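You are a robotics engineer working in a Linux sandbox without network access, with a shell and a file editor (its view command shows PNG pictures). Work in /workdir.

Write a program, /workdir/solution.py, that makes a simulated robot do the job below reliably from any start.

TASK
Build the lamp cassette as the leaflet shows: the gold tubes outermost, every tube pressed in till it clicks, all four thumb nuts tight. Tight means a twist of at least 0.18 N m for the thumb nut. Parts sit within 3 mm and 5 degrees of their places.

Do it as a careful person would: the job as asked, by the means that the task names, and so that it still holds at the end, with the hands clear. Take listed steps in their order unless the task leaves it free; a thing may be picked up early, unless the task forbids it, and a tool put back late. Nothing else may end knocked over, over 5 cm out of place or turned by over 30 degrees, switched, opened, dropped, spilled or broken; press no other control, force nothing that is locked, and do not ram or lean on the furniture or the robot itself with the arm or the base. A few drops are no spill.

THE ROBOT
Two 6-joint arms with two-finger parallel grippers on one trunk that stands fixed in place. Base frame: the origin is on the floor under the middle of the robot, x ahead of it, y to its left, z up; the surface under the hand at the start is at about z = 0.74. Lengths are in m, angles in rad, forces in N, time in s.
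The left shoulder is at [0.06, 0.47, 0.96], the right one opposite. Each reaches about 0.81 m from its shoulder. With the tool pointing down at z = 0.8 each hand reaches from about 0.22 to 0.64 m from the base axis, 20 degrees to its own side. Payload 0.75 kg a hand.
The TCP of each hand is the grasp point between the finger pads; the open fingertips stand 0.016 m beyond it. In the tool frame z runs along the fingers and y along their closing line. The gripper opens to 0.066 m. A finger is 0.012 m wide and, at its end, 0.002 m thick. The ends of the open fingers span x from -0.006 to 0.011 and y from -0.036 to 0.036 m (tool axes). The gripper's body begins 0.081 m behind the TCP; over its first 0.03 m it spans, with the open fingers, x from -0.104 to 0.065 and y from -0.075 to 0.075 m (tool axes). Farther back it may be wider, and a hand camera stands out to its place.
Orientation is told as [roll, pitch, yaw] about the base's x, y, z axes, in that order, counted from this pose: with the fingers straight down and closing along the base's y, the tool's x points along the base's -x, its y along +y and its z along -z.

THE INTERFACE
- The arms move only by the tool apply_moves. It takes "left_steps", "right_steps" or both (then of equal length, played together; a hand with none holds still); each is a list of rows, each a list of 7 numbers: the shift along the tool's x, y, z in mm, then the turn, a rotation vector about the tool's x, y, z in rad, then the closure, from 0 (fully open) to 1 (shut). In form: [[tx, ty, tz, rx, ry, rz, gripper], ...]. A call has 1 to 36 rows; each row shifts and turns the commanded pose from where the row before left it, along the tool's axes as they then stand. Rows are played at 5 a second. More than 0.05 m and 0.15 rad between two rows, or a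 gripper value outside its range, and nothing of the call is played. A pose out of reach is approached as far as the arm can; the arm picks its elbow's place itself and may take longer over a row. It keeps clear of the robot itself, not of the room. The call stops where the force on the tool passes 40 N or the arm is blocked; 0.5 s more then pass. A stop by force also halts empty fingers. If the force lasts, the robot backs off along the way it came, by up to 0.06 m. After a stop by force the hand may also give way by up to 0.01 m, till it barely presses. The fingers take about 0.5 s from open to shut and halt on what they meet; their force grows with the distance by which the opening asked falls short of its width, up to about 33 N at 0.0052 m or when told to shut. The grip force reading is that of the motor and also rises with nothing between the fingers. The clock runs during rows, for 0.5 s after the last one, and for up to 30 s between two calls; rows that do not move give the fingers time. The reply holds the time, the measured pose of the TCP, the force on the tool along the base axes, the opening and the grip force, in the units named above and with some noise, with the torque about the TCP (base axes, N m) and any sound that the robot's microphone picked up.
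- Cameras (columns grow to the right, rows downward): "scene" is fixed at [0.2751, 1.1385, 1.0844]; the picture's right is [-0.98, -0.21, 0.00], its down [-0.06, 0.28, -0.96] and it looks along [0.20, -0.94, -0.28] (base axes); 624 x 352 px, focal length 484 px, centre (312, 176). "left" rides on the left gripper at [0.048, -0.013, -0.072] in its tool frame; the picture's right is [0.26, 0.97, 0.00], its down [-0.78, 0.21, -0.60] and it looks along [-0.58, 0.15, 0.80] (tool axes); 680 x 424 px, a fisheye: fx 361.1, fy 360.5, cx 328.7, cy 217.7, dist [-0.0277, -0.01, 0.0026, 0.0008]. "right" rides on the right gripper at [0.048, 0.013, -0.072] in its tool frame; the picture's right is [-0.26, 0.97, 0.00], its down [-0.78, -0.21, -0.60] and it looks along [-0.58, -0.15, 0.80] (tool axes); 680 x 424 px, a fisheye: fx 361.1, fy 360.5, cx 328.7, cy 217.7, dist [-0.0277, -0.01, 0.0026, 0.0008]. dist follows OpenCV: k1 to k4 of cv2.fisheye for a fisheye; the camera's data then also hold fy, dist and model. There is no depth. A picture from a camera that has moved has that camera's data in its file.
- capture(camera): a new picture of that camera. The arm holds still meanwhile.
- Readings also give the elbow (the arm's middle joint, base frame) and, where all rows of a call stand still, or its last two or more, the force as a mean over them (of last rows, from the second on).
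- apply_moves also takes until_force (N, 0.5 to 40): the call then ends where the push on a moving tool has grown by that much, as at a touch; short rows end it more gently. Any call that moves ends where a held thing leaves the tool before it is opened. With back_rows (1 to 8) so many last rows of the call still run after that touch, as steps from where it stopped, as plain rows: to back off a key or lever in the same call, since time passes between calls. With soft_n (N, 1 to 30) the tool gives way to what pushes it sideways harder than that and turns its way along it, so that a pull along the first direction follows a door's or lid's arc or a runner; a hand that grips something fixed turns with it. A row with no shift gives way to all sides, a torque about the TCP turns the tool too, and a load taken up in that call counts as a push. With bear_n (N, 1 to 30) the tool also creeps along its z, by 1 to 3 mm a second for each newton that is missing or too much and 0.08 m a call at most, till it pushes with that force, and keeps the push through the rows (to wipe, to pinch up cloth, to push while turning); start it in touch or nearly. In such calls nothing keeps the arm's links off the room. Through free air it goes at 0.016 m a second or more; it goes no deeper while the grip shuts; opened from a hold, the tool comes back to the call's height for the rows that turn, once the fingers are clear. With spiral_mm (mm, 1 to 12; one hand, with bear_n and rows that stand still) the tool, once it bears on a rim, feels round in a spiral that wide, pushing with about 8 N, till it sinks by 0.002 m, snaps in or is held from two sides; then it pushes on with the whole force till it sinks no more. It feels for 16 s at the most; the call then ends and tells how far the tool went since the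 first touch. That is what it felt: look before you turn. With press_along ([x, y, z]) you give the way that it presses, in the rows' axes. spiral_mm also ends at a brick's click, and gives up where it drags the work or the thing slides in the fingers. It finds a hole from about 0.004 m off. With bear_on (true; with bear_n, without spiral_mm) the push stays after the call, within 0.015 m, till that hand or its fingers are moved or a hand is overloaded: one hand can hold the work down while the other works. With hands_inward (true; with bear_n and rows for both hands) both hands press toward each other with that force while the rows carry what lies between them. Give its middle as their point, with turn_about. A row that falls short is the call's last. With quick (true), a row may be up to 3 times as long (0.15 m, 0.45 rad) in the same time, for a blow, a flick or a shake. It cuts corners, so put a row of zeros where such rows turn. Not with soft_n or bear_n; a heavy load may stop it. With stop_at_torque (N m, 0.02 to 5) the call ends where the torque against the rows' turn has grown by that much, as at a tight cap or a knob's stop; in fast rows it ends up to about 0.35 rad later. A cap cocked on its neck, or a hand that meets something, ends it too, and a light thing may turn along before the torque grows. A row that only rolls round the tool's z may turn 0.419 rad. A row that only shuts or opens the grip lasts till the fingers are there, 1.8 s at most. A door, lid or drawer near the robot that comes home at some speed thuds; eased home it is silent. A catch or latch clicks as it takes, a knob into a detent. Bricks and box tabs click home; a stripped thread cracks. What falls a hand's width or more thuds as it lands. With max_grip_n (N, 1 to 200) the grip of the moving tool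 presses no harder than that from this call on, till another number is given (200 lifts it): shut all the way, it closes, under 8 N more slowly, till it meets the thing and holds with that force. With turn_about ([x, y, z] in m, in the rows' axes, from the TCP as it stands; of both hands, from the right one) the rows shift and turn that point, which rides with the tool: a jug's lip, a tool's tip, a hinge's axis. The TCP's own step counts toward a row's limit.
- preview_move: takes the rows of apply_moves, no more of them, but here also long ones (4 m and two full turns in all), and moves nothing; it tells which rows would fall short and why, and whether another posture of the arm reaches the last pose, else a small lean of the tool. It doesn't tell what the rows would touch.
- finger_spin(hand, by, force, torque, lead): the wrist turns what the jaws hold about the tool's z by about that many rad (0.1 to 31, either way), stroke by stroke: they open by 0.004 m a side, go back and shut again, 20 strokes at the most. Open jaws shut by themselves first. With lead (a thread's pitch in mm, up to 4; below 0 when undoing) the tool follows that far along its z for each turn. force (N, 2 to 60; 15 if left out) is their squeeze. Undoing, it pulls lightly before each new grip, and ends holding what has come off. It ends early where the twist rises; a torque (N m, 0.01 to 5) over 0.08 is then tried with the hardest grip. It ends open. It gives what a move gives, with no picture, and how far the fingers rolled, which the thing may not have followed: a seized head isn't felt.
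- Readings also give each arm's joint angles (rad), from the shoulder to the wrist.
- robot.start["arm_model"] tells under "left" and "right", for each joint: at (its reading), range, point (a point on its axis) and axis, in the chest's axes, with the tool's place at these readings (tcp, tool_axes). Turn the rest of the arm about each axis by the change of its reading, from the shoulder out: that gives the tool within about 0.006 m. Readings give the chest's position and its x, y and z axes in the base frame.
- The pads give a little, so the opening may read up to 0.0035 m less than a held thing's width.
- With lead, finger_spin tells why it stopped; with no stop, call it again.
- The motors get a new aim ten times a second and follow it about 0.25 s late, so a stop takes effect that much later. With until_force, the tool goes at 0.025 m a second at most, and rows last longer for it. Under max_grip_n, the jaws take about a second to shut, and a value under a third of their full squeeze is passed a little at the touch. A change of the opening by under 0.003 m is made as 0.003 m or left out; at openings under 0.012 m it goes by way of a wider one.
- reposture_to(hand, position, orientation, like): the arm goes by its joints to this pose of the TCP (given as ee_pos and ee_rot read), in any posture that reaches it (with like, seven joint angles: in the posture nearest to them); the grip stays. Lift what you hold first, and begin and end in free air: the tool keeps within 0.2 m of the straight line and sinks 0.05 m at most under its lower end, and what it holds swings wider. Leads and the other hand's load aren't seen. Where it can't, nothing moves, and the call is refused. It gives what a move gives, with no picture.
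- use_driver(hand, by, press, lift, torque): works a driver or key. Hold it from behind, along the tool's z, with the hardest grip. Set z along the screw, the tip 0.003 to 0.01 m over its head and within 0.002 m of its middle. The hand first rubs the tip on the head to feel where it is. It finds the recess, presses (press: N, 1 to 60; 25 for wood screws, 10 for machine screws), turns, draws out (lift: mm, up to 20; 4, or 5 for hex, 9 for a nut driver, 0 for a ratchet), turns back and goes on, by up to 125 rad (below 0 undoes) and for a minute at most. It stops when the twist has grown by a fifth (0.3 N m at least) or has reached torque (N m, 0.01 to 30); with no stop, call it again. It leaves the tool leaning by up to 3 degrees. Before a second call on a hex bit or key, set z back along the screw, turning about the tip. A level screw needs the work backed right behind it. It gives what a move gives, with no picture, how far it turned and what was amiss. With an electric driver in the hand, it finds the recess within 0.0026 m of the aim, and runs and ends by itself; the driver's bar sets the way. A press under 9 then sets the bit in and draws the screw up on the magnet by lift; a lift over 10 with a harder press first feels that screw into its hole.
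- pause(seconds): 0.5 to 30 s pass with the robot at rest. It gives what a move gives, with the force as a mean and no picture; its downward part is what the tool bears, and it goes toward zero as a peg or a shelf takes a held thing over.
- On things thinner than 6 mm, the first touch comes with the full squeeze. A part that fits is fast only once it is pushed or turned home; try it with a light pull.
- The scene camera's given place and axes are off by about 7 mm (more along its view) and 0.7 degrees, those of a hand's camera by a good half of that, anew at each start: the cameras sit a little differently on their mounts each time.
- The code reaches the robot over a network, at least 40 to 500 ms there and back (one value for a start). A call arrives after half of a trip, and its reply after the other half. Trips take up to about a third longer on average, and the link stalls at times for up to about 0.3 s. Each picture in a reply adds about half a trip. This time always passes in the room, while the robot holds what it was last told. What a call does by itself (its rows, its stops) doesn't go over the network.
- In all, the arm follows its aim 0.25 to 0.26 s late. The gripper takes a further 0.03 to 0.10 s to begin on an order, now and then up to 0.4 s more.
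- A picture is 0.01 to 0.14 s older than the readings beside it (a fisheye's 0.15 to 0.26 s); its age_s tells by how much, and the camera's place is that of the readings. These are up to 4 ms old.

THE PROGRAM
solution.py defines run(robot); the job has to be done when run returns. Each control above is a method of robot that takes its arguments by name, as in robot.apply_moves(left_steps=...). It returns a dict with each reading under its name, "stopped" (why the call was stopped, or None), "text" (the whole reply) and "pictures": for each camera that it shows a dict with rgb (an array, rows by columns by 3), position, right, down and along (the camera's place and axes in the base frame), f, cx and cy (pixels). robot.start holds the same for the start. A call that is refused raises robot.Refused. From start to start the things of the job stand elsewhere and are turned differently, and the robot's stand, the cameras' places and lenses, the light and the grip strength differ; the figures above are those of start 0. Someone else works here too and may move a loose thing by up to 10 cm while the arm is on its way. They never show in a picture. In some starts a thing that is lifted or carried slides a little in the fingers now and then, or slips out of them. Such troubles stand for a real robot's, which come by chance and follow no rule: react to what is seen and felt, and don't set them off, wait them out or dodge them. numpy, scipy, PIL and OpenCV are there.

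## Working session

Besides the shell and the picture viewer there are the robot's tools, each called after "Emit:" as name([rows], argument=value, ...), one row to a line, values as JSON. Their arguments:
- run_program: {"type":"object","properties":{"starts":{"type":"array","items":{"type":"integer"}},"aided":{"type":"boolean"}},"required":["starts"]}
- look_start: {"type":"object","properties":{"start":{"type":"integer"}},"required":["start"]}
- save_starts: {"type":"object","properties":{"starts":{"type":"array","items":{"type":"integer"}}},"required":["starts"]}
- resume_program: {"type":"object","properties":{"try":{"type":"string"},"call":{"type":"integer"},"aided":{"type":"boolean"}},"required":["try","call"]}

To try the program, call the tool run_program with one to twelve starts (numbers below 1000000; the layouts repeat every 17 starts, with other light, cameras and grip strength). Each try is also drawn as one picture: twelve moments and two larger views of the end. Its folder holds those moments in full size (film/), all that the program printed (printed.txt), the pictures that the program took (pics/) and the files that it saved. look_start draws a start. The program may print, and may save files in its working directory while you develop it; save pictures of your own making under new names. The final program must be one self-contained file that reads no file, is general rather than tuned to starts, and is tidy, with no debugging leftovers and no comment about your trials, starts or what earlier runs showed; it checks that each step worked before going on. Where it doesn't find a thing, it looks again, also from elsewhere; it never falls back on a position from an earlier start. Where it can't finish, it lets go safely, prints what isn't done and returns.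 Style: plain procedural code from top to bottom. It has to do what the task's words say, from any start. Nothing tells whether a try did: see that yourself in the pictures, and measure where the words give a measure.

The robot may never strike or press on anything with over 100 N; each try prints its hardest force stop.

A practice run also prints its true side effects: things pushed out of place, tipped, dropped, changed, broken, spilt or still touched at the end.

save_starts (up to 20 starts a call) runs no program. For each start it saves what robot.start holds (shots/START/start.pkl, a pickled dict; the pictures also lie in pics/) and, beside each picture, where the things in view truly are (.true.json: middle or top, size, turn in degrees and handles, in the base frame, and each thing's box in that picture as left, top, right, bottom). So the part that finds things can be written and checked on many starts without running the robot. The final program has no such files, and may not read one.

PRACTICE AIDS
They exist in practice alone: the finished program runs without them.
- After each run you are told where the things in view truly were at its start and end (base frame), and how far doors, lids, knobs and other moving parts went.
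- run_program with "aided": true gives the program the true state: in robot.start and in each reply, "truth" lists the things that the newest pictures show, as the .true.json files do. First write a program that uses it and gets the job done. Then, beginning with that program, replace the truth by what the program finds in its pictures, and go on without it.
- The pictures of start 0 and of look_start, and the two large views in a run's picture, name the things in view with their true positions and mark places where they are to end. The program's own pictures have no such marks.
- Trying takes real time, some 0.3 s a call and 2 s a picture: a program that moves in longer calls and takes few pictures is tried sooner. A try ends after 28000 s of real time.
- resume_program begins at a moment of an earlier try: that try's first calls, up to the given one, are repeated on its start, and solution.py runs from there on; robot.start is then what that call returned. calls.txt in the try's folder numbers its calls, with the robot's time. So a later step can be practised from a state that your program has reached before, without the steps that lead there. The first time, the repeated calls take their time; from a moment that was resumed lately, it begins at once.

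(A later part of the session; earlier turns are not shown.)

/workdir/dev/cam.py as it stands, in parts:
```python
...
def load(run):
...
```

```bash
cd /workdir && cat src/c_state.py src/d_vision.py
```

```text
# ---------------------------------------------------------------- the arms and the filter

ARMS = {}
THINGS = []
FILTER = {}
JOINTS = [0, 1, 3, 4, 5, 6]


def new_states(sigmas):
    """Adds unknowns to the filter and returns their indices."""
    first = len(FILTER["x"])
    FILTER["x"] = np.r_[FILTER["x"], np.zeros(len(sigmas))]
    FILTER["P"] = np.pad(FILTER["P"], (0, len(sigmas)))
    slot = np.arange(first, first + len(sigmas))
    FILTER["P"][slot, slot] = np.square(sigmas)
    return slot


def set_up_arm(start, hand):
    model, picture = start["arm_model"][hand], start["pictures"][hand]
    points, axes = np.array(model["point"]), np.array(model["axis"])
    mirror = np.sign(axes[0][2])
    signs = np.array([mirror, 1, 1, mirror, 1, mirror])
    upper = points[3] - points[1]
    tool = read_pose(start, hand)
    arm = dict(name=hand, signs=signs, limits=np.sort(np.array(model["range"])[JOINTS] * signs[:, None], axis=1),
               shoulder=points[1] + start["chest position"], upper=np.linalg.norm(upper),
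               fore=np.linalg.norm(points[5] - points[3]), hand=np.linalg.norm(model["tcp"] - points[5]),
               kink=np.arctan2(upper @ np.cross(axes[1], [0, 0, 1]), upper[2]) - model["at"][1],
               mount=inverse(tool) @ camera_frame(picture), width=start[hand + "_grip_width"], grip=0.0, load=None,
               offset=new_states(np.array([2.5, 2, 2, 3.5, 3.5, 3.5]) * DEG), drift=new_states(DRIFT),
               sag=new_states([0.02] * 3), stand=new_states([3 * MM, 3 * MM, 2 * MM]),
               seat=new_states([2.5 * MM, 2.5 * MM, 3.5 * MM] + [0.4 * DEG] * 3), lens=new_states([5, 0.5, 4, 4, 0.008]))
    arm["q"] = arm["seen from"] = joints_for(arm, tool)
    arm.update(lags=np.zeros((2, 6)), arrived=False)
    arm["aim"] = arm["q"]
    arm["fingers"] = [dict(name="finger", shape=finger_shape(side), side=side, parent=arm) for side in (-1, 1)]
    ARMS[hand] = arm


DRIFT = np.array([0.1, 0.1, 0.15, 0.25, 0.25, 0.25]) * DEG


def read_pose(reply, hand):
    return frame(reply[hand + "_ee_pos"], Rotation.from_euler("xyz", reply[hand + "_ee_rot"]).as_matrix() @ DOWN)


def camera_frame(picture):
    axes = np.array([picture["right"], picture["down"], picture["along"]]).T
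    return frame(picture["position"], Rotation.from_matrix(axes).as_matrix())


def linkage(arm, q):
    """The tool's pose for these joint angles, with a point on each joint's axis and that axis."""
    waist = rot_z(q[0])
    fore = waist @ rot_y(q[1] + q[2])
    rolled = fore @ rot_z(q[3])
    axes = rolled @ rot_y(q[4]) @ rot_z(q[5])
    elbow = arm["shoulder"] + arm["upper"] * (waist @ rot_y(q[1] + arm["kink"]))[:, 2]
    wrist = elbow + arm["fore"] * fore[:, 2]
    return (frame(wrist + arm["hand"] * axes[:, 2], axes),
            np.array([arm["shoulder"], arm["shoulder"], elbow, wrist, wrist, wrist]),
            np.array([waist[:, 2], waist[:, 1], waist[:, 1], fore[:, 2], rolled[:, 1], axes[:, 2]]))


def wrist_of(arm, tool):
    return tool[:3, 3] - arm["hand"] * tool[:3, 2] - arm["shoulder"]


def joints_for(arm, tool):
    wrist, a, b = wrist_of(arm, tool), arm["upper"], arm["fore"]
    span = min(np.linalg.norm(wrist), a + b - 1e-9)
    waist, slope = np.arctan2(wrist[1], wrist[0]), np.arctan2(np.hypot(*wrist[:2]), wrist[2])
    above = np.arccos((a * a + span * span - b * b) / (2 * a * span))
    below = np.arccos((b * b + span * span - a * a) / (2 * b * span))
    rest = (rot_z(waist) @ rot_y(slope + below)).T @ tool[:3, :3]
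    return np.array([waist, slope - above - arm["kink"], above + below + arm["kink"], np.arctan2(rest[1, 2], rest[0, 2]),
                     np.arccos(np.clip(rest[2, 2], -1, 1)), np.arctan2(rest[2, 1], -rest[2, 0])])


def joint_errors(arm, q):
    """How the true joint angles differ from their readings: a matrix over the filter's state."""
    tool, points, axes = linkage(arm, q)
    errors = np.zeros((6, len(FILTER["x"])))
    errors[range(6), arm["offset"]] = errors[range(6), arm["drift"]] = 1
    errors[[1, 2, 4], arm["sag"]] = np.cross(axes, tool[:3, 3] - points)[[1, 2, 4], 2]
    return errors


def fade_drift(arm):
    """The passing part of the arm's error is forgotten as the joints leave the posture of the last picture."""
    travel = np.abs(arm["q"] - arm["seen from"])
    keep = np.exp(-(travel + 0.3 * travel.max()) / 0.5)
    slot, P = arm["drift"], FILTER["P"]
    FILTER["x"][slot] *= keep
    P[slot] *= keep[:, None]
    P[:, slot] *= keep
    P[slot, slot] += DRIFT ** 2 * (1 - keep ** 2) + np.minimum(travel, 0.0006) ** 2
    arm["seen from"] = arm["q"]


def nudged(pose, slopes, slot):
    change = FILTER["x"][slot]
    pose = pose @ frame(change[:3], turn(change[3:]))
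    slopes[:, slot] += twists(pose)
    return pose, slopes


def pose_and_slopes(thing):
    """The true pose of a thing or of an arm's tool, and its twist for each unknown of the filter."""
    x = FILTER["x"]
    if thing is None:
        return np.eye(4), np.zeros((6, len(x)))
    if "shoulder" in thing:
        errors = joint_errors(thing, thing["q"])
        tool, points, axes = linkage(thing, thing["q"] + errors @ x)
        slopes = np.vstack([np.cross(points, axes).T, axes.T]) @ errors
        slopes[range(3), thing["stand"]] = 1
        return frame(x[thing["stand"]]) @ tool, slopes
    pose, slopes = pose_and_slopes(thing["parent"])
    if "side" in thing:
        return pose @ frame([0, thing["side"] * thing["parent"]["width"] / 2, 0]), slopes
    return nudged(pose @ thing["base"], slopes, thing["slot"])


def pose_of(thing):
    return pose_and_slopes(thing)[0]


def camera_and_slopes(arm):
    pose, slopes = pose_and_slopes(arm)
    return nudged(pose @ arm["mount"], slopes, arm["seat"])


def new_thing(name, model):
    thing = dict(name=name, shape=model, parent=None, base=None, slot=new_states([0.0] * 6))
    THINGS.append(thing)
    return thing


def put(thing, parent, base, shift=(0, 0, 0), tilt=(0, 0, 0)):
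    """Tells the filter anew where a thing is on its parent, and by how many mm and degrees that may be off."""
    slot = thing["slot"]
    thing.update(parent=parent, base=base)
    FILTER["x"][slot] = FILTER["P"][slot] = FILTER["P"][:, slot] = 0
    loosen(thing, shift, tilt)


def loosen(thing, shift, tilt):
    FILTER["P"][thing["slot"], thing["slot"]] += np.r_[np.multiply(shift, MM), np.multiply(tilt, DEG)] ** 2


def constrain(slopes, gaps, sigmas):
    """A Kalman update: quantities with these slopes are larger by the gaps than the filter has them."""
    P = FILTER["P"]
    gain = np.linalg.solve(slopes @ P @ slopes.T + np.diag(np.square(sigmas)), slopes @ P).T
    FILTER["x"] = FILTER["x"] + gain @ gaps
    P = P - gain @ slopes @ P
    FILTER["P"] = (P + P.T) / 2


def point_slopes(slopes, point):
    return slopes[:3] + np.cross(slopes[3:].T, point).T


def remember():
    return FILTER["x"].copy(), FILTER["P"].copy(), [(thing["parent"], thing["base"]) for thing in THINGS]


def recall(memory):
    FILTER.update(x=memory[0].copy(), P=memory[1].copy())
    for thing, (parent, base) in zip(THINGS, memory[2]):
        thing.update(parent=parent, base=base)


def is_known(thing):
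    return thing is None or "slot" not in thing or (thing["base"] is not None and is_known(thing["parent"]))


# ---------------------------------------------------------------- pictures

TONES = np.array([[0.2, 0.2, 0.2], [0.7, -0.7, 0], [0.4, 0.4, -0.8]], np.float32)
RANDOM = np.random.default_rng(0)


def tones(rgb):
    """Log brightness and two log colour ratios: steps in these don't depend on exposure or colour cast."""
    return np.log(np.asarray(rgb, np.float32) + 10) @ TONES.T


def make_view(arm, picture):
    arm["q"] = joints_for(arm, camera_frame(picture) @ inverse(arm["mount"]))
    fade_drift(arm)
    rgb = cv2.GaussianBlur(picture["rgb"].astype(np.float32), (0, 0), 0.8)
    return dict(arm=arm, q=arm["q"], rgb=rgb, size=np.array(rgb.shape[1::-1]), dist=np.array(picture["dist"]),
                focal=np.array([picture["f"], picture["fy"]]), centre=np.array([picture["cx"], picture["cy"]]))


def lens_of(view):
    zoom, stretch, dx, dy, bend = FILTER["x"][view["arm"]["lens"]]
    return view["focal"] + [zoom, zoom + stretch], view["centre"] + [dx, dy], view["dist"] + [bend, 0, 0, 0]


def bulge(angle, k):
    square = angle * angle
    return 1 + square * (k[0] + square * (k[1] + square * (k[2] + square * k[3])))


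def pixels_of(view, points):
    """Pixels of points that are given in the camera's frame."""
    focal, centre, k = lens_of(view)
    off_axis = np.hypot(points[..., 0], points[..., 1]) + 1e-12
    angle = np.minimum(np.arctan2(off_axis, points[..., 2]), 1.5)
    return points[..., :2] * (angle * bulge(angle, k) / off_axis)[..., None] * focal + centre


def rays_of(view, pixels):
    focal, centre, k = lens_of(view)
    flat = (pixels - centre) / focal
    angle = radius = np.linalg.norm(flat, axis=-1)
    for _ in range(4):
        angle = radius / bulge(angle, k)
    return np.concatenate([unit(flat) * np.sin(angle)[..., None], np.cos(angle)[..., None]], -1)


def in_picture(view, pixels, margin=3):
    inside = ((pixels > margin) & (pixels < view["size"] - 1 - margin)).all(-1)
    return inside & (np.linalg.norm(pixels - view["centre"], axis=-1) < 355)


def sample(image, pixels):
    pixels = pixels.astype(np.float32)
    return cv2.remap(image, pixels[..., 0], pixels[..., 1], cv2.INTER_LINEAR, borderMode=cv2.BORDER_REPLICATE)


def cast(eye, rays, things):
    """For each ray what it meets first: distance, expected colour and the solid's id (0 for the table)."""
    depth = np.where(rays[:, 2] < -1e-3, (TABLE - eye[2]) / np.minimum(rays[:, 2], -1e-3), 9.0) + 0.2 * MM
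    colour = np.tile(np.float32(COLOURS["table"]), (len(rays), 1))
    owner = np.zeros(len(rays), np.int64)
    for thing in things:
        pose, model = pose_of(thing), thing["shape"]
        origin, ways = carry(inverse(pose), eye), rays @ pose[:3, :3]
        offsets = model["centres"] - origin
        room = (offsets ** 2).sum(1) - model["radii"] ** 2
        near = offsets @ ways.T > np.where(room > 0, np.sqrt(np.abs(room)), -9)[:, None]
        for body, chosen in zip(model["solids"], near):
            chosen = np.flatnonzero(chosen)
            if len(chosen) == 0:
                continue
            slope = body["normals"] @ ways[chosen].T + 1e-12
            reach = (body["levels"] - body["normals"] @ origin)[:, None] / slope
            entry = np.where(slope < 0, reach, -9)
            first = entry.max(0)
            hit = (first < np.where(slope > 0, reach, 9).min(0)) & (first > 0) & (first < depth[chosen])
            upward = (body["normals"] @ pose[2, :3])[entry[:, hit].argmax(0)]
            chosen = chosen[hit]
            depth[chosen], owner[chosen] = first[hit], id(thing)
            shade = 0 if body["colour"] in METALS else 0.3
            colour[chosen] = np.outer(1 - shade * (1 - np.abs(upward)), COLOURS[body["colour"]])
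    return depth, colour, owner


def scenery(view):
    return [thing for thing in THINGS if is_known(thing)] + view["arm"]["fingers"]


def expected_edges(view, things, spacing):
    """Points on the things' visible edges: pixel, normal, colour step across, and slopes of the pixel along
    the normal for a twist of the things and for the lens."""
    camera = camera_and_slopes(view["arm"])[0]
    eye, to_camera = camera[:3, 3], inverse(camera)
    found = []
    for thing in things:
        pose, model = pose_of(thing), thing["shape"]
        sight = carry(inverse(pose), eye) - model["point"]
        front = [(sight * face).sum(1) > 0 for face in model["faces"]]
        seen = np.linalg.norm(np.cross(sight, model["way"]), axis=1) / (sight ** 2).sum(1) * view["focal"][0]
        keep = np.where(model["smooth"], front[0] ^ front[1], front[0] | front[1])
        keep &= (model["lot"] < seen * model["length"] / spacing) & (seen * np.linalg.norm(sight, axis=1) > 100)
        if "side" in thing:
            keep &= model["point"][:, 2] > -12 * MM
        found.append(np.c_[carry(pose, model["point"][keep]), model["way"][keep] @ pose[:3, :3].T])
    points, ways = np.hsplit(np.vstack(found), 2)
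    pixels = pixels_of(view, carry(to_camera, points))
    keep = in_picture(view, pixels)
    points, ways, pixels = points[keep], ways[keep], pixels[keep]
    normals = unit(pixels_of(view, carry(to_camera, points + 1e-5 * ways)) - pixels)[:, ::-1] * [-1, 1]
    sides = np.stack([pixels + 0.9 * normals, pixels - 0.9 * normals])
    depth, colour, owner = cast(eye, rays_of(view, sides).reshape(-1, 3) @ camera[:3, :3].T, scenery(view))
    distance = np.linalg.norm(points - eye, axis=1)
    behind = depth.reshape(2, -1) / distance - 1
    own = np.isin(owner, [id(thing) for thing in things]).reshape(2, -1)
    step = np.subtract(*tones(colour).reshape(2, -1, 3))
    keep = (own & (np.abs(behind) < 0.02)).any(0) & (behind > -0.03).all(0) & (np.linalg.norm(step, axis=1) > 0.06)
    if "side" not in things[0]:
        keep &= ~sample(finger_mask(view), pixels[None])[0].astype(bool) if len(pixels) else keep
    points, pixels, normals, step = points[keep], pixels[keep], normals[keep], step[keep]
    slope = np.stack([((pixels_of(view, carry(to_camera, points + 1e-6 * axis)) - pixels) * normals).sum(1) / 1e-6
                      for axis in np.eye(3)], 1)
    flat = (pixels - view["centre"]) / view["focal"]
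    outward = (flat * normals).sum(1)
    lens = np.c_[outward, flat[:, 1] * normals[:, 1], normals, outward * (flat ** 2).sum(1) * view["focal"][0]]
    return pixels, normals, step, np.c_[slope, np.cross(points, slope), lens]


def finger_mask(view):
    """Where the hand's own fingers cover the picture, with a margin."""
    if "fingers" not in view:
        to_camera = inverse(camera_and_slopes(view["arm"])[0])
        mask = np.zeros(view["size"][::-1], np.uint8)
        for finger in view["arm"]["fingers"]:
            model = finger["shape"]
            pixels = pixels_of(view, carry(to_camera @ pose_of(finger), model["point"])).astype(np.int32)
            for number in range(len(model["solids"])):
                cv2.fillConvexPoly(mask, cv2.convexHull(pixels[model["number"] == number]), 1)
        view["fingers"] = cv2.dilate(mask, np.ones((9, 9), np.uint8))
    return view["fingers"]


def edge_candidates(view, pixels, normals, step, reach):
    """The places along each normal where the picture has such a colour step, and how well (0 to 1)."""
    along = np.arange(-reach - 2, reach + 2.1)
    line = pixels[:, None] + along[None, :, None] * normals[:, None]
    across = normals[:, None, ::-1] * [-1.5, 1.5]
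    profile = (sample(view["rgb"], line) + sample(view["rgb"], line + across) + sample(view["rgb"], line - across)) / 3
    level = cv2.GaussianBlur(profile, (13, 1), 4, borderType=cv2.BORDER_REPLICATE)[:, 1:-1] + 10
    change = ((profile[:, 2:] - profile[:, :-2]) / level) @ TONES.T
    size = np.linalg.norm(step, axis=1, keepdims=True)
    match = (change * (step / size)[:, None]).sum(2)
    astray = np.linalg.norm((change - match[..., None] * (step / size)[:, None]) * [0.4, 1, 1], axis=2)
    before, middle, after = match[:, :-2], match[:, 1:-1], match[:, 2:]
    score = np.clip((middle - 0.6 * astray[:, 1:-1] - 0.015) / np.minimum(0.25 * size, 0.15), 0, 1)
    score *= (middle >= before) & (middle > after)
    place = along[2:-2] + np.clip(0.5 * (after - before) / np.maximum(2 * middle - before - after, 1e-6), -0.5, 0.5)
    best = np.argsort(-score - 0.1 * score * middle, axis=1)[:, :2 + int(reach) // 6]
    return np.take_along_axis(place, best, 1).astype(np.float32), np.take_along_axis(score, best, 1).astype(np.float32)


def agreement(place, score, shifts, sigma):
    return score * np.exp(-0.5 * ((place - shifts[..., None]) / sigma) ** 2)


def best_guess(place, score, worth, slopes, spread, sigma):
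    """Searches the likely changes of pose and lens for the one under which most edges agree."""
    values, vectors = np.linalg.eigh(spread)
    root = vectors * np.sqrt(np.maximum(values, 0))
    effect = (slopes @ root).astype(np.float32)
    best = np.zeros((1, len(root)))
    for scale in (1.0, 1.0, 0.6, 0.4, 0.25, 0.15):
        tries = np.vstack([best, best[RANDOM.integers(len(best), size=250)] + scale * RANDOM.normal(size=(250, len(root)))])
        merit = agreement(place, score, tries.astype(np.float32) @ effect.T, max(1.5, 0.4 * scale * sigma)).max(2) @ worth
        best = tries[np.argsort(0.001 * (tries ** 2).sum(1) - merit / worth.sum())[:5]]
    return root @ best[0]


def fit(view, things, least=25):
    """Moves the filter so that the things, as one body, meet their edges in the picture.
    Returns the share of the expected edges that were found, or None where too little is in view."""
    arm, start, P = view["arm"], FILTER["x"].copy(), FILTER["P"]
    for stage in range(5):
        pixels, normals, step, slopes = expected_edges(view, things, 4)
        if len(pixels) < least:
            FILTER["x"] = start
            return None
        link = np.vstack([pose_and_slopes(things[0])[1] - camera_and_slopes(arm)[1], np.eye(len(start))[arm["lens"]]])
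        spread = link @ P @ link.T
        worth = np.minimum(np.linalg.norm(step, axis=1) / 0.4, 1)
        if stage == 0:
            sigma = float(np.clip(np.sqrt(((slopes @ spread) * slopes).sum(1).mean()), 1.5, 18))
        place, score = edge_candidates(view, pixels, normals, step, np.ceil(2.5 * sigma + 1))
        change, done = np.zeros(11), link @ (FILTER["x"] - start)
        if stage == 0 and sigma > 2.5:
            few = slice(None, None, 1 + len(place) // 300)
            change = best_guess(place[few], score[few], worth[few], slopes[few], spread, sigma)
        for width in np.geomspace(max(0.35 * sigma, 1.2), max(0.15 * sigma, 0.8), 6):
            votes = agreement(place, score, slopes @ change, width)
            chosen = np.take_along_axis(place, votes.argmax(1)[:, None], 1)[:, 0]
            weight = worth * votes.max(1) / (votes.max(1) + 0.2)
            weight /= (3 + weight.sum() / 60) * max(width, 0.8) ** 2 * 0.6
            firmness = slopes.T @ (weight[:, None] * slopes)
            gain = np.linalg.inv(np.eye(11) + firmness @ spread)
            pull = gain @ (slopes.T @ (weight * chosen) + firmness @ done)
            change = spread @ pull - done
        FILTER["x"] = start + P @ link.T @ pull
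        if sigma <= 2 and stage > 0 and np.abs(slopes @ change).max() < 1:
            break
        sigma = max(1.5, 0.4 * sigma)
    P = P - P @ link.T @ gain @ firmness @ link @ P
    FILTER["P"] = (P + P.T) / 2
    view["last"] = dict(pixels=pixels + (slopes @ change)[:, None] * normals, votes=agreement(place, score, slopes @ change, 1.5).max(1), surprise=np.sqrt(abs(pull @ spread @ pull)))
    return float(np.minimum(2 * agreement(place, score, slopes @ change, 1.5).max(1), 1) @ worth / worth.sum())
```

```bash
cd /workdir && cat src/f_motion.py x/common.py x/nut1.py dev/wrap.py
```

```text
# ---------------------------------------------------------------- moving the arms

SESSION = {}
OPENING = 0.066
STIFFNESS = np.array([250.0, 240.0, 260.0, 80.0, 80.0, 80.0])
RUN_UP = np.array([6, 12, 14, -12, -26, 10]) * 1e-3
CRUISE = TABLE + 0.125


def lags(arm, q):
    """By how much each joint's reading exceeds its aim while it is falling, and while it is rising."""
    reach = np.hypot(*wrist_of(arm, linkage(arm, q)[0])[:2])
    return arm["lags"] + np.array([[2.8, 6 + 75 * reach, 9, 3, 2.5, 2], [-2, 2, -7, -2, -4, -2]]) * 1e-3


def note(reply):
    SESSION["reply"] = reply
    SESSION["heard"] += reply["text"]
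    for hand, arm in ARMS.items():
        arm.update(width=reply[hand + "_grip_width"], q=joints_for(arm, read_pose(reply, hand)))
    return reply


def rows_between(arm, start, end, pace):
    """Rows that take the commanded pose straight through joint space, at a share of the greatest speed."""
    count = max(1, int(np.abs(end - start).max() / 0.3))
    while True:
        poses = [linkage(arm, q)[0] for q in np.linspace(start, end, count + 1)]
        steps = [inverse(a) @ b for a, b in zip(poses, poses[1:])]
        rows = np.array([np.r_[step[:3, 3] / MM, turn_of(step), arm["grip"]] for step in steps])
        excess = max(np.linalg.norm(rows[:, :3], axis=1).max() / 48 / pace, np.linalg.norm(rows[:, 3:6], axis=1).max() / 0.145)
        if excess <= 1:
            return rows.tolist()
        count = max(count + 1, int(count * excess))


def play(arm, aims, rest=0, pace=1.0, **options):
    """Commands the joint aims one after the other, then some rows that stand still. False if it was cut short."""
    rows = []
    arm["arrived"] &= len(aims) == 0
    for aim in aims:
        rows += rows_between(arm, arm["aim"], aim, pace)
        arm["aim"] = np.array(aim)
    rows += [[0.0] * 6 + [arm["grip"]]] * rest
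    for first in range(0, len(rows), 36):
        reply = note(SESSION["robot"].apply_moves(**{arm["name"] + "_steps": rows[first:first + 36]}, **options))
        if reply["stopped"] or "out of reach" in reply["text"]:
            arm["aim"] = arm["q"]
            return False
    return True


def aims_along(arm, goals):
    """Aims that lead the joints through the goals: each stretch first takes up the play that friction leaves."""
    aims, start, lag = [], arm["q"], arm["q"] - arm["aim"]
    for goal in goals:
        falling, rising = lags(arm, goal)
        way = np.sign(goal - start) * (np.abs(goal - start) > 0.0012)
        wanted = np.where(way > 0, rising, np.where(way < 0, falling, np.clip(lag, rising + 0.001, falling - 0.001)))
        if np.abs(wanted - lag).max() > 0.012 and np.abs(goal - start).max() > 0.008:
            aims.append(start - (0.8 * wanted + 0.2 * lag))
        start, lag = goal, wanted
        aims.append(goal - lag)
    return aims, way


def follow(arm, goals, pace=1.0, learn=True, **options):
    """Takes the joints to these readings in turn. In free air, what is left over tells more about their lags."""
    aims, way = aims_along(arm, goals)
    done = play(arm, aims, 1, pace, **options)
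    if done and learn:
        left_over = (arm["q"] - goals[-1]) * np.abs(way)
        arm["lags"] += np.where([way < 0, way > 0], 0.5, 0.25) * left_over
    return done


def readings_for(arm, tool):
    """The joint readings at which the tool truly stands in this pose."""
    q = joints_for(arm, frame(-FILTER["x"][arm["stand"]]) @ tool)
    return q - joint_errors(arm, q) @ FILTER["x"]


def tool_at(place, yaw=0.0, lean=0.0):
    """The tool pointing down, turned by yaw, its fingers leaning away from its camera by lean."""
    return frame(place, rot_z(yaw) @ rot_y(-lean) @ DOWN)


def raised(pose, height):
    return frame([0, 0, height]) @ pose


def line_to(arm, tool):
    """Joint readings along the straight way to a pose, in stretches that shorten towards the end."""
    start = pose_of(arm)
    shift, spin = tool[:3, 3] - start[:3, 3], turn_of(inverse(start) @ tool)
    length = np.linalg.norm(shift) + 0.1 * np.linalg.norm(spin)
    rests = np.r_[np.arange(12 * MM, length - 8 * MM, 25 * MM)[::-1], 0] / max(length, MM)
    return [readings_for(arm, frame(tool[:3, 3] - rest * shift, tool[:3, :3] @ turn(-rest * spin))) for rest in rests]


def glide(arm, tool, pace=0.4, **options):
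    return follow(arm, line_to(arm, tool), pace, **options)


def moved_aim(arm, goal, turning, doubt=0.0):
    """The aim that the present one becomes if the tool's reading is to go on to the goal, with the same lags."""
    command, now, then = (linkage(arm, q)[0] for q in (arm["aim"], arm["q"], goal))
    spin = turn_of(then @ inverse(now))
    spin *= np.abs(spin) > turning
    shift = (then - now)[:3, 3]
    shift -= np.clip(0.4 * shift, -doubt, doubt)
    return joints_for(arm, frame(command[:3, 3] + shift, turn(spin) @ command[:3, :3]))


def arrive(arm, tool, before=()):
    """Comes down to a pose, always with the same short run-up, so that friction leaves each joint the same lag.
    The arm carries out small turns only coarsely, so after such an arrival they are left out."""
    goal = readings_for(arm, tool)
    if arm["arrived"] and not before and np.abs(goal - arm["q"]).max() < 0.15:
        aim = moved_aim(arm, goal, 0.0065, 0.35 * MM)
    else:
        aim = goal - np.where(RUN_UP < 0, *lags(arm, goal))
    aims = aims_along(arm, list(before) + [goal - RUN_UP])[0]
    arm["arrived"] = play(arm, aims + [aim - share * RUN_UP for share in (1, 0.4, 0.1, 0)], 1, 0.8)
    if arm["arrived"]:
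        left_over = arm["q"] - aim - np.where(RUN_UP < 0, *lags(arm, goal))
        arm["lags"] += np.where([RUN_UP < 0, RUN_UP > 0], 0.5, 0.3) * left_over
    return arm["arrived"]


def miss(arm, tool):
    """How far the tool is from a pose: sideways, with some weight for height and turn."""
    here = pose_of(arm)
    return np.linalg.norm(np.r_[(here - tool)[:3, 3] * [1, 1, 0.4], 0.04 * turn_of(inverse(tool) @ here)])


def settle(arm, tool, within=0.7 * MM):
    for _ in range(4):
        if miss(arm, tool) < within:
            break
        if not arrive(arm, tool):
            return False
    return True


def travel(arm, tool):
    """Goes up to a safe height, across, and down to a pose."""
    here = pose_of(arm)
    goals = line_to(arm, raised(here, CRUISE - here[2, 3])) if here[2, 3] < CRUISE - 0.01 else []
    return arrive(arm, tool, goals + [readings_for(arm, raised(tool, max(CRUISE - tool[2, 3], 0.02)))])


def lower(arm, depth, shift=(0, 0)):
    """Goes on straight down from an arrival."""
    goal = readings_for(arm, frame([*shift, -depth]) @ pose_of(arm))
    aims = np.linspace(arm["aim"], moved_aim(arm, goal, 1), 2 + int(abs(depth) / (4 * MM)))
    arm["arrived"] = play(arm, aims[1:], 1)
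    return arm["arrived"]


def bearing_aim(arm, force):
    """The change of the aims that makes the tool push with this force."""
    tool, points, axes = linkage(arm, arm["q"])
    return np.cross(axes, tool[:3, 3] - points) @ force / STIFFNESS


def set_opening(arm, width, **options):
    arm["grip"] = float(np.clip(1 - width / OPENING, 0, 1))
    return play(arm, [], 1, **options)


def look(arm):
    return make_view(arm, SESSION["robot"].capture(camera=arm["name"])["pictures"][arm["name"]])


def set_up(robot):
    SESSION.update(robot=robot, reply=robot.start, heard="")
    FILTER.update(x=np.zeros(0), P=np.zeros((0, 0)))
    THINGS.clear()
    for hand in HANDS:
        set_up_arm(robot.start, hand)




import pickle
W={}
def from_truth(robot,s=8):
    T=robot.start['truth'];W.update(tubes=[],covers=[],nuts=[])
    for t in T:
        n=t['name'];c=np.array(t['centre']);R=rot_z(t['yaw']*DEG);sh=(s,s,0.2);tl=(0.05,0.05,2)
        if 'housing' in n: th=W['housing']=new_thing('housing',housing_shape());c[2]=TABLE
        elif 'cradle' in n: th=W['cradle']=new_thing('cradle',cradle_shape());c[2]=TABLE
        elif 'guard' in n: th=W['guard']=new_thing('guard',guard_shape());c[2]=TABLE
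        elif 'cover' in n: th=new_thing('cover',cover_shape());W['covers'].append(th);c[2]=TABLE
        elif 'nut' in n: th=new_thing('nut',nut_shape());W['nuts'].append(th);c[2]=TABLE;tl=(0.05,0.05,0)
        else: continue
        put(th,None,frame(c,R),sh,tl)
    cr=W['cradle']
    for t in T:
        if 'tube' in t['name']:
            col=t['name'].split()[0];th=new_thing(col,tube_shape(col));W['tubes'].append(th)
            p=carry(inverse(cr['base']),t['centre']);k=round(p[1]/MM/PITCH+2.5)
            put(th,cr,frame(np.array([0,(k-2.5)*PITCH,TUBE_IN_CRADLE])*MM),(1,0.3,0.2),(0,0.1,0.2))
    W['covers'].sort(key=lambda t:-t['base'][1,3])
def checkpoint(name):
    pickle.dump((ARMS,THINGS,FILTER,W),open('ck_%s.pkl'%name,'wb'));say('checkpoint',name)
def restore(robot,run,name):
    a,t,f,w=pickle.load(open('/workdir/runs/%s/ck_%s.pkl'%(run,name),'rb'))
    ARMS.update(a);THINGS[:]=t;FILTER.update(f);W.update(w);SESSION.update(robot=robot,reply=robot.start,heard='')
def cal(a):
    x=FILTER['x'];return 'off %s sag %s stand %s seat %s %s lens %s'%(x[a['offset']]/DEG,x[a['sag']]/DEG,x[a['stand']]/MM,x[a['seat'][:3]]/MM,x[a['seat'][3:]]/DEG,x[a['lens']]*[1,1,1,1,100])
def six(p): return np.r_[p[:3,3]/MM,turn_of(p)/DEG]
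def truth(name,reply=None):
    return [(t['centre'],t['yaw'],t['tilt']) for t in (reply or SESSION['reply']).get('truth',[]) if name in t['name']]
def park(arm): travel(arm,tool_at([0.27,np.sign(arm['shoulder'][1])*0.45,1.0],0,0))
def see(arm,*groups,tag=None):
    if tag: TAG[0]=tag
    v=look(arm);out=[]
    for g in groups:
        g=g if isinstance(g,list) else [g];b=inverse(pose_of(arm))@pose_of(g[0]);q=fit(v,g);a=inverse(pose_of(arm))@pose_of(g[0])
        out.append('%s %s %s'%(g[0]['name'],q and '%.2f'%q,np.round((a-b)[:3,3]/MM,1)))
    say('see',TAG[0],' | '.join(out));LOG[-1]+=(dict(x=FILTER['x'].copy(),T=[(t['name'],pose_of(t)) for t in THINGS if is_known(t)],tool=pose_of(arm)),);return v
def start_up(robot,right=False):
    set_up(robot);from_truth(robot);L=ARMS['left'];R=ARMS['right'];H=W['housing']
    for a in (L,R): fit(make_view(a,robot.start['pictures'][a['name']]),a['fingers'])
    if right:
        for y in (-0.05,-0.22,-0.42):
            follow(R,[readings_for(R,tool_at([0.27,y,1.02],0,-10*DEG))]);see(R,H,W['guard'],W['covers'][1])
    else: park(R)
    for y in (0.08,0.26,0.44):
        follow(L,[readings_for(L,tool_at([0.27,y,1.02],0,-10*DEG))]);see(L,H,[W['cradle']]+W['tubes'],W['covers'][0],*W['nuts'])
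    say(cal(L))
def force(arm): return np.array(SESSION['reply'][arm['name']+'_ft_force'])
def hold(arm,th,centre=True,shift=(1,1,1),tilt=(1,1,1)):
    b=inverse(pose_of(arm))@pose_of(th)
    put(th,arm,b,shift,tilt)
def best_tool(arm,cands):
    def cost(t):
        q=joints_for(arm,t);return abs(q[5])+1e3*max(0,np.linalg.norm(wrist_of(arm,t))-0.59)
    return min(cands,key=cost)
def strain(arm,tool):
    q=readings_for(arm,tool);span=np.linalg.norm(wrist_of(arm,tool))
    if span>0.597 or (q<arm['limits'][:,0]+0.1).any() or (q>arm['limits'][:,1]-0.1).any(): return 1e6
    return (max(0,span-0.56)/0.025)**2+(q[5]/2.4)**4
def choose(arm,th,grips,parent,seats):
    best=(1e9,)
    for p,yaw,w,extra in grips:
        for lean in range(-20,41,5):
            g=tool_at(np.array(p)*MM,yaw*DEG,lean*DEG)
            for s in seats:
                c=strain(arm,pose_of(th)@g)+strain(arm,pose_of(parent)@s@g)+(lean/12)**2+extra
                if c<best[0]: best=(c,g,w,s,yaw,lean)
    say('choose',th['name'],'cost %.1f yaw %d lean %d'%(best[0],best[4],best[5]));return best[1:4]
def rel(a,b): return inverse(pose_of(a))@pose_of(b)
def pick(arm,th,g,w,**opt):
    arm['grip']=1-min(w+20,66)*MM/OPENING
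    travel(arm,raised(pose_of(th)@g,0.045));see(arm,th,tag='hover')
    settle(arm,raised(pose_of(th)@g,0.02));see(arm,th,tag='near')
    settle(arm,pose_of(th)@g,0.8*MM);say('at',six(inverse(pose_of(th)@g)@pose_of(arm)))
    set_opening(arm,0,**opt);say('width',arm['width'],SESSION['reply'][arm['name']+'_finger_force'])
    b=rel(arm,th);b=frame([0,-(b@g)[1,3],0])@b;put(th,arm,b,(1,1,0.7),(1,1,1.5))
    glide(arm,raised(pose_of(arm),0.05),learn=False);see(arm,th,tag='lifted');say('in hand',six(rel(arm,th)@g))
def tool_for(arm,th,parent,s): return pose_of(parent)@s@inverse(rel(arm,th))
def err(th,parent,s): return six(inverse(s)@rel(parent,th))
def tr(name,near):
    T=[t for t in LOG[-1][1].get('truth',[]) if name in t['name']]
    if not T: return None
    t=min(T,key=lambda t:np.linalg.norm(np.array(t['centre'])-near));return t['centre'],t['yaw'],t['tilt']
def over(arm,th,H,s,hs):
    travel(arm,raised(tool_for(arm,th,H,s),hs[0]));see(arm,H,th,tag='over')
    for h in hs[1:]:
        settle(arm,raised(tool_for(arm,th,H,s),h),0.7*MM);see(arm,H,th,tag='h%d'%(h*1000));say('err',err(th,H,s),tr(th['name'],pose_of(th)[:3,3]))
def guard_job(R):
    H=W['housing'];G=W['guard']
    g,w,s=choose(R,G,[((0,0,21),y,11 if y%180==0 else 38.6,0 if y%180==0 else 1) for y in (0,90,180,270)],H,[frame([0,0,GUARD_SEAT*MM],rot_z(y)) for y in (0,np.pi)])
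    pick(R,G,g,w);over(R,G,H,s,(0.04,0.02,0.011));W['s']=s;checkpoint('guard')
    for h in (0.005,0,-0.004):
        glide(R,raised(tool_for(R,G,H,s),h),learn=False);see(R,H,G,tag='h%d'%(h*1000));say('err',err(G,H,s),force(R),tr('guard',pose_of(G)[:3,3]))
    set_opening(R,(w+16)*MM);put(G,H,rel(H,G),(1,1,1),(1,1,1));glide(R,raised(pose_of(R),0.05));see(R,H,G,tag='end');say('err',err(G,H,s),tr('guard',pose_of(G)[:3,3]))
def cover_seat(a): return frame(np.array([a*(STUD_X-HOLE_X),0,COVER_SEAT])*MM,rot_z(0 if a>0 else np.pi))

def align(arm,th,H,s,h,groups,within=0.5*MM,n=5):
    for k in range(n):
        arrive(arm,raised(tool_for(arm,th,H,s),h));see(arm,*groups,tag='gate');m=miss(arm,raised(tool_for(arm,th,H,s),h));say('err',err(th,H,s),'miss %.2f'%(m/MM))
        if m<within: break
def resync(arm): arm['aim']=arm['q'];arm['arrived']=False
def run(robot):
    start_up(robot);L=ARMS['left'];R=ARMS['right'];H=W['housing']
    C=W['covers'][0]
    g,w,s=choose(L,C,[((8,0,19.5),y,16 if y%180 else 52,0 if y%180 else 3) for y in (0,90,180,270)],H,[cover_seat(1)])
    pick(L,C,g,w);over(L,C,H,s,(0.05,));align(L,C,H,s,0.020,(H,C));W['s']=s;checkpoint('cover')
    for d in (0.007,0.016):
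        lower(L,d);see(L,H,C,tag='low');say('err',err(C,H,s),force(L),tr('cover',pose_of(C)[:3,3]))
    checkpoint('coverdown')
    set_opening(L,0.036);put(C,H,s,(1,1,0.5),(0.5,0.5,0.5));glide(L,raised(pose_of(L),0.05));see(L,H,C,tag='end');say('err',err(C,H,s),tr('cover',pose_of(C)[:3,3]))
    N=min(W['nuts'],key=lambda t:pose_of(t)[1,3]);N['base'][:3,:3]=np.eye(3)
    g=tool_at([0,0,20*MM]);pick(L,N,g,25.4)
    s=frame(np.array([STUD_X,STUD_Y,STUD_TOP])*MM,rot_z(-0.6));W.update(N=N,s=s)
    over(L,N,H,s,(0.04,0.015));align(L,N,H,s,0.003,(H,C,N));checkpoint('nut')
    for d in (0.004,0.004):
        lower(L,d);see(L,H,C,N,tag='low');say('err',err(N,H,s),force(L),tr('nut',pose_of(N)[:3,3]))
    checkpoint('nutdown')
    for k in range(3):
        note(robot.finger_spin(hand='left',by=6.3,lead=0.8));resync(L);put(N,H,s,(1,1,5),(2,2,0));see(L,H,C,N,tag='spin');say('err',err(N,H,s),'tool',six(inverse(pose_of(H)@s)@pose_of(L))[:3],L['q'],L['width'],force(L),tr('nut',pose_of(N)[:3,3]))
import pickle as _pk,traceback as _tb,zlib as _z
np.set_printoptions(precision=2,suppress=True,linewidth=200)
LOG=[];TAG=['']
def _extra(r): return [l for l in r['text'].split('\n') if l and not l.startswith(('time','stops so far','left_','right_','chest','left joints allow','right joints allow'))]
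class _Proxy:
    def __init__(s,robot): s.r=robot;s.start=robot.start;s.Refused=robot.Refused;LOG.append(('start',robot.start,None))
    def __getattr__(s,n):
        def f(**k):
            r=getattr(s.r,n)(**k);LOG.append((TAG[0],r,(n,k)))
            if n!='capture' and (_extra(r) or r['stopped']): print('   [%d t=%.0f %s]'%(len(LOG)-1,r['time'],n),r['stopped'] or '',' | '.join(_extra(r)))
            return r
        return f
def say(*a): print('[%d t=%.0f]'%(len(LOG)-1,SESSION['reply']['time']),*a)
_run=run
def run(robot):
    try: _run(_Proxy(robot))
    except Exception: print(_tb.format_exc())
    _pk.dump(LOG,open('log.pkl','wb'))
```

```bash
cd /workdir && cat runs/018_start16/printed.txt | cut -c1-400; ls runs/018_start16 runs/018_start16/film; cat dev/core.py dev/ex.py dev/sheet.py
```

```text
[3 t=8] see  housing 0.90 [ -0.1 -17.    1.8] | cradle 0.88 [-1.   3.1  0. ] | cover None [0. 0. 0.] | nut 0.90 [-2.9  4.7 -0.6] | nut 0.83 [-2.7  1.3 -0.7] | nut 0.82 [-0.4  2.8 -0. ] | nut 0.88 [1.5 1.  0.2]
[5 t=10] see  housing 0.90 [ 0.7 -2.6 -0.5] | cradle 0.93 [ 0.4  0.1 -1.1] | cover None [0. 0. 0.] | nut 0.85 [ 0.4 -0.9  0.3] | nut None [0. 0. 0.] | nut 0.81 [ 0.4 -0.4  0.2] | nut 0.89 [ 0.3  0.2 -0.1]
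[7 t=12] see  housing 0.90 [-0.7 -3.4 -2.4] | cradle 0.93 [1.3 2.  0.2] | cover 0.90 [-0.7  0.6  0.1] | nut 0.83 [-0.2  0.8  0. ] | nut 0.86 [-0.1 -0.2  0.1] | nut 0.79 [-0.3  0.1 -0.1] | nut 0.86 [0.1 0.1 0.2]
[7 t=12] off [-0.88 -0.4   0.07  1.8   1.38 -1.73] sag [ 0.13  0.01 -0.01] stand [ 0.56 -0.64  0.14] seat [0.33 1.99 6.8 ] [-0.53  0.33  0.13] lens [ 5.    0.75 -2.26 -1.38 -1.14]
[7 t=12] choose cover cost 1.6 yaw 270 lean 10
[9 t=18] see hover cover 0.91 [-5.9 -3.7 -5.1]
[13 t=24] see near cover 0.82 [ 0.2 -0.2 -0.5]
[16 t=31] at [ 0.29 -0.03  0.59 -0.02 -0.01  0.02]
[17 t=32] width 0.0173 33.1
[19 t=34] see lifted cover 0.70 [0.8 0.9 0.6]
[19 t=34] in hand [ 0.29  0.95 -0.18  0.15 -0.18  0.14]
[21 t=40] see over housing 0.82 [-1.4 -0.5 -0.1] | cover 0.74 [-0.1  0.   0.2]
[23 t=42] see gate housing 0.88 [-0.3 -0.1 -0.4] | cover 0.78 [0.  0.1 0. ]
[23 t=42] err [ 1.89  0.15 21.91 -0.06 -0.09  0.13] miss 2.03
[25 t=45] see gate housing 0.77 [-0.1 -0.   0. ] | cover 0.78 [-0.  0.  0.]
[25 t=45] err [-1.17  1.32 15.04  0.24  0.34  0.08] miss 2.60
[27 t=47] see gate housing 0.79 [-0.1  0.1  0. ] | cover 0.77 [-0. -0.  0.]
[27 t=47] err [-2.15  1.78 19.53  0.26  0.78  0.07] miss 2.61
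[29 t=50] see gate housing 0.78 [ 0.  -0.1  0. ] | cover 0.79 [-0.  0.  0.]
[29 t=50] err [ 1.68 -0.99 22.35  0.18 -0.52  0.02] miss 2.11
[31 t=52] see gate housing 0.95 [-0.1 -0.  -0. ] | cover 0.79 [0. 0. 0.]
[31 t=52] err [ 0.41 -0.92 21.51 -0.02  0.08  0.28] miss 1.17
[31 t=52] checkpoint cover
[33 t=54] see low housing 0.72 [0.1 0.  0.2] | cover 0.79 [-0.  0.  0.]
[33 t=54] err [ 1.59 -2.1  18.03 -0.28 -0.13  0.36] [ 14.2 -10.8  10.5] ([0.5, 0.069, 0.813], -1.0, 1)
[35 t=56] see low housing 0.96 [-0.4  0.3 -0.1] | cover 0.59 [-0. -0. -0.]
[35 t=56] err [ 4.17 -4.44 17.45 -1.25 -0.78  0.52] [12.6 -9.1 19.9] ([0.503, 0.067, 0.813], 0.0, 1)
[35 t=56] checkpoint coverdown
[38 t=61] see end housing 0.81 [-0.3  0.2 -0.5] | cover 0.29 [ 0.3 -2.4  0.6]
[38 t=61] err [-2.02  0.22 -0.27  0.15  0.07  0.14] ([0.461, 0.062, 0.787], 19.0, 30)
[40 t=66] see hover nut 0.97 [-1.5 -1.1 -1.2]
[43 t=71] see near nut 0.94 [0.7 0.2 0.6]
[45 t=75] at [-0.07 -0.36 -0.2  -0.04 -0.16 -0.16]
[46 t=76] width 0.0248 32.7
[48 t=78] see lifted nut 0.92 [-0.6 -0.1  0.7]
[48 t=78] in hand [-1.19 -0.13  0.21  0.16  1.29  0.06]
[50 t=84] see over housing 0.50 [-0.6 -0.7  0.2] | nut 0.63 [0. 0. 0.]
[55 t=92] see h15 housing 0.55 [0.  0.3 0.2] | nut 0.65 [-0.  -0.   0.1]
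[55 t=92] err [-0.98 -0.45 14.02  0.07  0.42 -0.01] ([0.51, 0.152, 0.825], 12.0, 1)
[57 t=94] see gate housing 0.61 [0.1 0.1 0.3] | cover 0.10 [ 0.1 -0.1 -0. ] | nut 0.67 [ 0. -0.  0.]
[57 t=94] err [ 0.06 -0.58  6.89  0.06  0.23  0.16] miss 1.69
[59 t=97] see gate housing 0.61 [-0.  -0.3 -0.1] | cover 0.09 [ 0. -0. -0.] | nut 0.68 [0. 0. 0.]
[59 t=97] err [ 0.85  0.36  4.69  0.06  0.17 -0.1 ] miss 1.20
[61 t=99] see gate housing 0.57 [-0.   0.1  0.1] | cover 0.10 [ 0.2 -0.1 -0.1] | nut 0.73 [ 0.  0. -0.]
[61 t=99] err [-1.12 -0.52  1.11 -0.06  0.3   0.09] miss 1.38
[63 t=102] see gate housing 0.59 [-0.3  0.2 -0. ] | cover 0.09 [ 0. -0. -0.] | nut 0.68 [0. 0. 0.]
[63 t=102] err [-0.36  0.4   3.49 -0.15  0.41  0.25] miss 0.64
[65 t=104] see gate housing 0.60 [ 0.  -0.1  0.1] | cover 0.09 [-0.1  0.1  0.1] | nut 0.71 [0. 0. 0.]
[65 t=104] err [ 1.49  0.1   3.44  0.24 -0.16  0.31] miss 1.47
[65 t=104] checkpoint nut
[67 t=106] see low housing 0.63 [ 0.3 -0.1  0. ] | cover 0.08 [-0.1  0.1  0. ] | nut 0.75 [ 0.  0. -0.]
[67 t=106] err [ 0.98  0.4   0.33  0.25 -0.27  0.32] [ 5.1 -2.9  5.9] ([0.511, 0.151, 0.811], 12.0, 2)
[69 t=107] see low housing 0.60 [-0.1 -0.  -0.1] | cover 0.09 [-0.  0. -0.] | nut 0.75 [0. 0. 0.]
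[69 t=107] err [ 0.65  0.5  -0.28  0.25 -0.2   0.36] [-5.7  3.3 10.1] ([0.511, 0.151, 0.811], 12.0, 2)
[69 t=107] checkpoint nutdown
   [70 t=137 finger_spin] the arm has no room for the strokes fingers rolled: 2.705 | strokes: 5 | stopped: the arm has no room for the strokes
[71 t=137] see spin housing 0.61 [-4.7 -0.3 -1.3] | cover 0.05 [0.2 0.5 0.1] | nut 0.50 [-0.6 -1.3  8.2]
[71 t=137] err [-0.2   1.17 -8.08 -0.17 -0.81 -0.  ] tool [ 0.38  1.22 10.54] [-0.6   0.81  1.12 -0.03  1.15  3.06] 0.0251 [-5.6  4.4 -0.5] ([0.51, 0.152, 0.802], -147.0, 0)
   [72 t=162 finger_spin] the arm has no room for the strokes fingers rolled: 0.052 | strokes: 3 | stopped: the arm has no room for the strokes
[73 t=162] see spin housing 0.58 [-0.3  0.2  0.1] | cover 0.04 [ 0.   0.1 -0.2] | nut 0.52 [-0.6 -0.9  8.3]
[73 t=162] err [-0.18  1.07 -8.13  0.24 -0.66 -0.  ] tool [-0.9   0.72  7.57] [-0.61  0.81  1.14 -0.01  1.13  3.06] 0.0251 [-7.   6.5  0.3] ([0.51, 0.152, 0.802], -147.0, 0)
   [74 t=194 finger_spin] the arm has no room for the strokes fingers rolled: 0.052 | strokes: 3 | stopped: the arm has no room for the strokes
[75 t=194] see spin housing 0.62 [-1.8  0.   1.5] | cover 0.03 [-0.  -0.   0.5] | nut 0.70 [ 0.4 -1.   6.1]
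[75 t=194] err [-0.09  1.05 -6.02  0.13 -0.22  0.  ] tool [-0.95  0.1   9.04] [-0.62  0.81  1.15 -0.01  1.12  2.31] 0.0254 [11.5 -8.8  0.7] ([0.51, 0.152, 0.802], -152.0, 0)
runs/018_start16:
calls.txt
ck_cover.pkl
ck_coverdown.pkl
ck_nut.pkl
ck_nutdown.pkl
film
film.png
log.pkl
pics
printed.txt
solution.py

runs/018_start16/film:
00_0s.png
01_12s.png
02_24s.png
03_31s.png
04_47s.png
05_61s.png
06_73s.png
07_84s.png
08_97s.png
09_104s.png
10_162s.png
11_194s.png
import glob,pickle,sys,os,time
for _f in sorted(glob.glob('/workdir/src/[a-y]_*.py')): exec(compile(open(_f).read(),_f,'exec'))
np.set_printoptions(precision=2,suppress=True,linewidth=200)
def reset(start):
    ARMS.clear();THINGS.clear();FILTER.update(x=np.zeros(0),P=np.zeros((0,0)))
    for h in HANDS: set_up_arm(start,h)
def pics(run):
    L=pickle.load(open(f'/workdir/runs/{run}/log.pkl','rb'));out=[];last=L[0][1]
    for e in L[1:]:
        r=e[1]
        if 'left_ee_pos' in r: last=r
        for c,p in r.get('pictures',{}).items(): out.append(dict(tag=e[0],cam=c,pic=p,r=last,truth=r.get('truth')))
    return L[0][1],out
def viewof(e):
    a=ARMS[e['cam']];a['width']=e['r'][e['cam']+'_grip_width'];return make_view(a,e['pic'])
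def canvas(view,sc=1.5):
    im=(255*(view['rgb'][:,:,::-1]/255.)**0.7).astype(np.uint8)
    return cv2.resize(im,None,fx=sc,fy=sc,interpolation=cv2.INTER_CUBIC)
def dots(im,view,uv,good=None):
    sc=im.shape[1]/view['size'][0]
    for i,p in enumerate(uv): cv2.circle(im,(int((p[0]+.5)*sc*16-8),int((p[1]+.5)*sc*16-8)),13,(0,255,0) if good is None or good[i]>0.4 else (255,0,255),-1,cv2.LINE_AA,4)
    return im
def sheet(ims,cols,out,rot=True):
    ims=[i[::-1,::-1] if rot else i for i in ims]
    while len(ims)%cols: ims.append(ims[0]*0)
    cv2.imwrite(out,np.vstack([np.hstack(ims[i:i+cols]) for i in range(0,len(ims),cols)]))
def cal(a):
    x=FILTER['x'];return 'off %s sag %s stand %s seat %s %s lens %s'%(x[a['offset']]/DEG,x[a['sag']]/DEG,x[a['stand']]/MM,x[a['seat'][:3]]/MM,x[a['seat'][3:]]/DEG,x[a['lens']]*[1,1,1,1,100])
import sys,pickle,cv2,os
run=sys.argv[1];os.makedirs(f'd/{run}',exist_ok=True)
L=pickle.load(open(f'runs/{run}/log.pkl','rb'));i=0
for e in L[1:]:
    for c,p in e[1].get('pictures',{}).items():
        cv2.imwrite(f'd/{run}/{i:03d}_{e[0]}.png',p['rgb'][:,:,::-1]);i+=1
print(sorted(os.listdir(f'd/{run}')))
import sys,cv2,numpy as np
# sheet.py out cols scale rot files...
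out,cols,sc,rot=sys.argv[1],int(sys.argv[2]),float(sys.argv[3]),int(sys.argv[4])
ims=[]
for f in sys.argv[5:]:
    im=cv2.imread(f)
    if rot: im=im[::-1,::-1].copy()
    im=cv2.resize(im,None,fx=sc,fy=sc,interpolation=cv2.INTER_CUBIC if sc>1 else cv2.INTER_AREA)
    cv2.putText(im,f.split('/')[-1][:-4],(4,14),0,0.45,(0,255,0),1)
    ims.append(im)
H=max(i.shape[0] for i in ims);W=max(i.shape[1] for i in ims)
ims=[cv2.copyMakeBorder(i,0,H-i.shape[0],0,W-i.shape[1],0) for i in ims]
while len(ims)%cols: ims.append(ims[0]*0)
cv2.imwrite(out,np.vstack([np.hstack(ims[i:i+cols]) for i in range(0,len(ims),cols)]))
```

```bash
cd /workdir && python3 - <<'E'
import json
t=json.load(open('shots/16/pics/000_scene.true.json')) if __import__('os').path.exists('shots/16/pics/000_scene.true.json') else None
print(json.dumps(t)[:4000])
E
ls shots/16 shots/16/pics
```

```text
{"time_s": 0.0, "things": [{"name": "cassette housing", "centre": [0.399, 0.074, 0.771], "size": [0.25, 0.234, 0.063], "yaw": -1.0, "tilt": 0, "foot_top_z": [0.74, 0.803], "box": [267, 134, 379, 197]}, {"name": "wire guard", "centre": [0.446, -0.159, 0.753], "size": [0.156, 0.224, 0.026], "yaw": -83.0, "tilt": 0, "foot_top_z": [0.74, 0.766], "box": [306, 126, 374, 146]}, {"name": "end cover", "centre": [0.454, 0.577, 0.75], "size": [0.054, 0.223, 0.02], "yaw": 7.0, "tilt": 0, "foot_top_z": [0.74, 0.76], "box": [158, 238, 241, 321]}, {"name": "end cover", "centre": [0.43, -0.389, 0.75], "size": [0.054, 0.223, 0.02], "yaw": -128.0, "tilt": 0, "foot_top_z": [0.74, 0.76], "box": [340, 107, 385, 128]}, {"name": "gold quartz tube", "centre": [0.379, 0.324, 0.761], "size": [0.19, 0.016, 0.016], "yaw": -96.0, "tilt": 11, "foot_top_z": [0.751, 0.77], "box": [270, 188, 316, 232]}, {"name": "ruby quartz tube", "centre": [0.345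, 0.327, 0.761], "size": [0.19, 0.016, 0.016], "yaw": -96.0, "tilt": 11, "foot_top_z": [0.751, 0.77], "box": [283, 191, 328, 237]}, {"name": "ruby quartz tube", "centre": [0.413, 0.321, 0.761], "size": [0.19, 0.016, 0.016], "yaw": -96.0, "tilt": 11, "foot_top_z": [0.751, 0.77], "box": [257, 185, 305, 228]}, {"name": "ruby quartz tube", "centre": [0.514, 0.311, 0.761], "size": [0.19, 0.016, 0.016], "yaw": -96.0, "tilt": 11, "foot_top_z": [0.751, 0.77], "box": [221, 176, 272, 216]}, {"name": "ruby quartz tube", "centre": [0.447, 0.318, 0.761], "size": [0.19, 0.016, 0.016], "yaw": -96.0, "tilt": 11, "foot_top_z": [0.751, 0.77], "box": [244, 182, 293, 224]}, {"name": "gold quartz tube", "centre": [0.481, 0.314, 0.761], "size": [0.19, 0.016, 0.016], "yaw": -96.0, "tilt": 11, "foot_top_z": [0.751, 0.77], "box": [233, 179, 282, 220]}, {"name": "thumb nut", "centre": [0.266, 0.442, 0.749], "size": [0.026, 0.025, 0.018], "yaw": -104.0, "tilt": 0, "foot_top_z": [0.74, 0.758], "box": [313, 247, 327, 261]}, {"name": "thumb nut", "centre": [0.376, 0.578, 0.749], "size": [0.026, 0.025, 0.018], "yaw": -103.0, "tilt": 0, "foot_top_z": [0.74, 0.758], "box": [230, 275, 245, 289]}, {"name": "thumb nut", "centre": [0.267, 0.494, 0.749], "size": [0.026, 0.025, 0.018], "yaw": 154.0, "tilt": 0, "foot_top_z": [0.74, 0.758], "box": [303, 263, 317, 277]}, {"name": "thumb nut", "centre": [0.247, 0.254, 0.749], "size": [0.026, 0.025, 0.018], "yaw": 47.0, "tilt": 0, "foot_top_z": [0.74, 0.758], "box": [351, 204, 363, 215]}, {"name": "lamp cradle", "centre": [0.431, 0.319, 0.749], "size": [0.194, 0.212, 0.018], "yaw": -96.0, "tilt": 0, "foot_top_z": [0.74, 0.758], "box": [216, 178, 333, 245]}, {"name": "cassette leaflet", "centre": [0.697, 0.222, 0.873], "size": [0.42, 0.193, 0.265], "yaw": -87.0, "tilt":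 0, "foot_top_z": [0.74, 1.005], "box": [119, 61, 271, 218]}]}
shots/16:
pics
start.pkl

shots/16/pics:
000_left.json
000_left.png
000_left.true.json
000_right.json
000_right.png
000_right.true.json
000_scene.json
000_scene.png
000_scene.true.json
```

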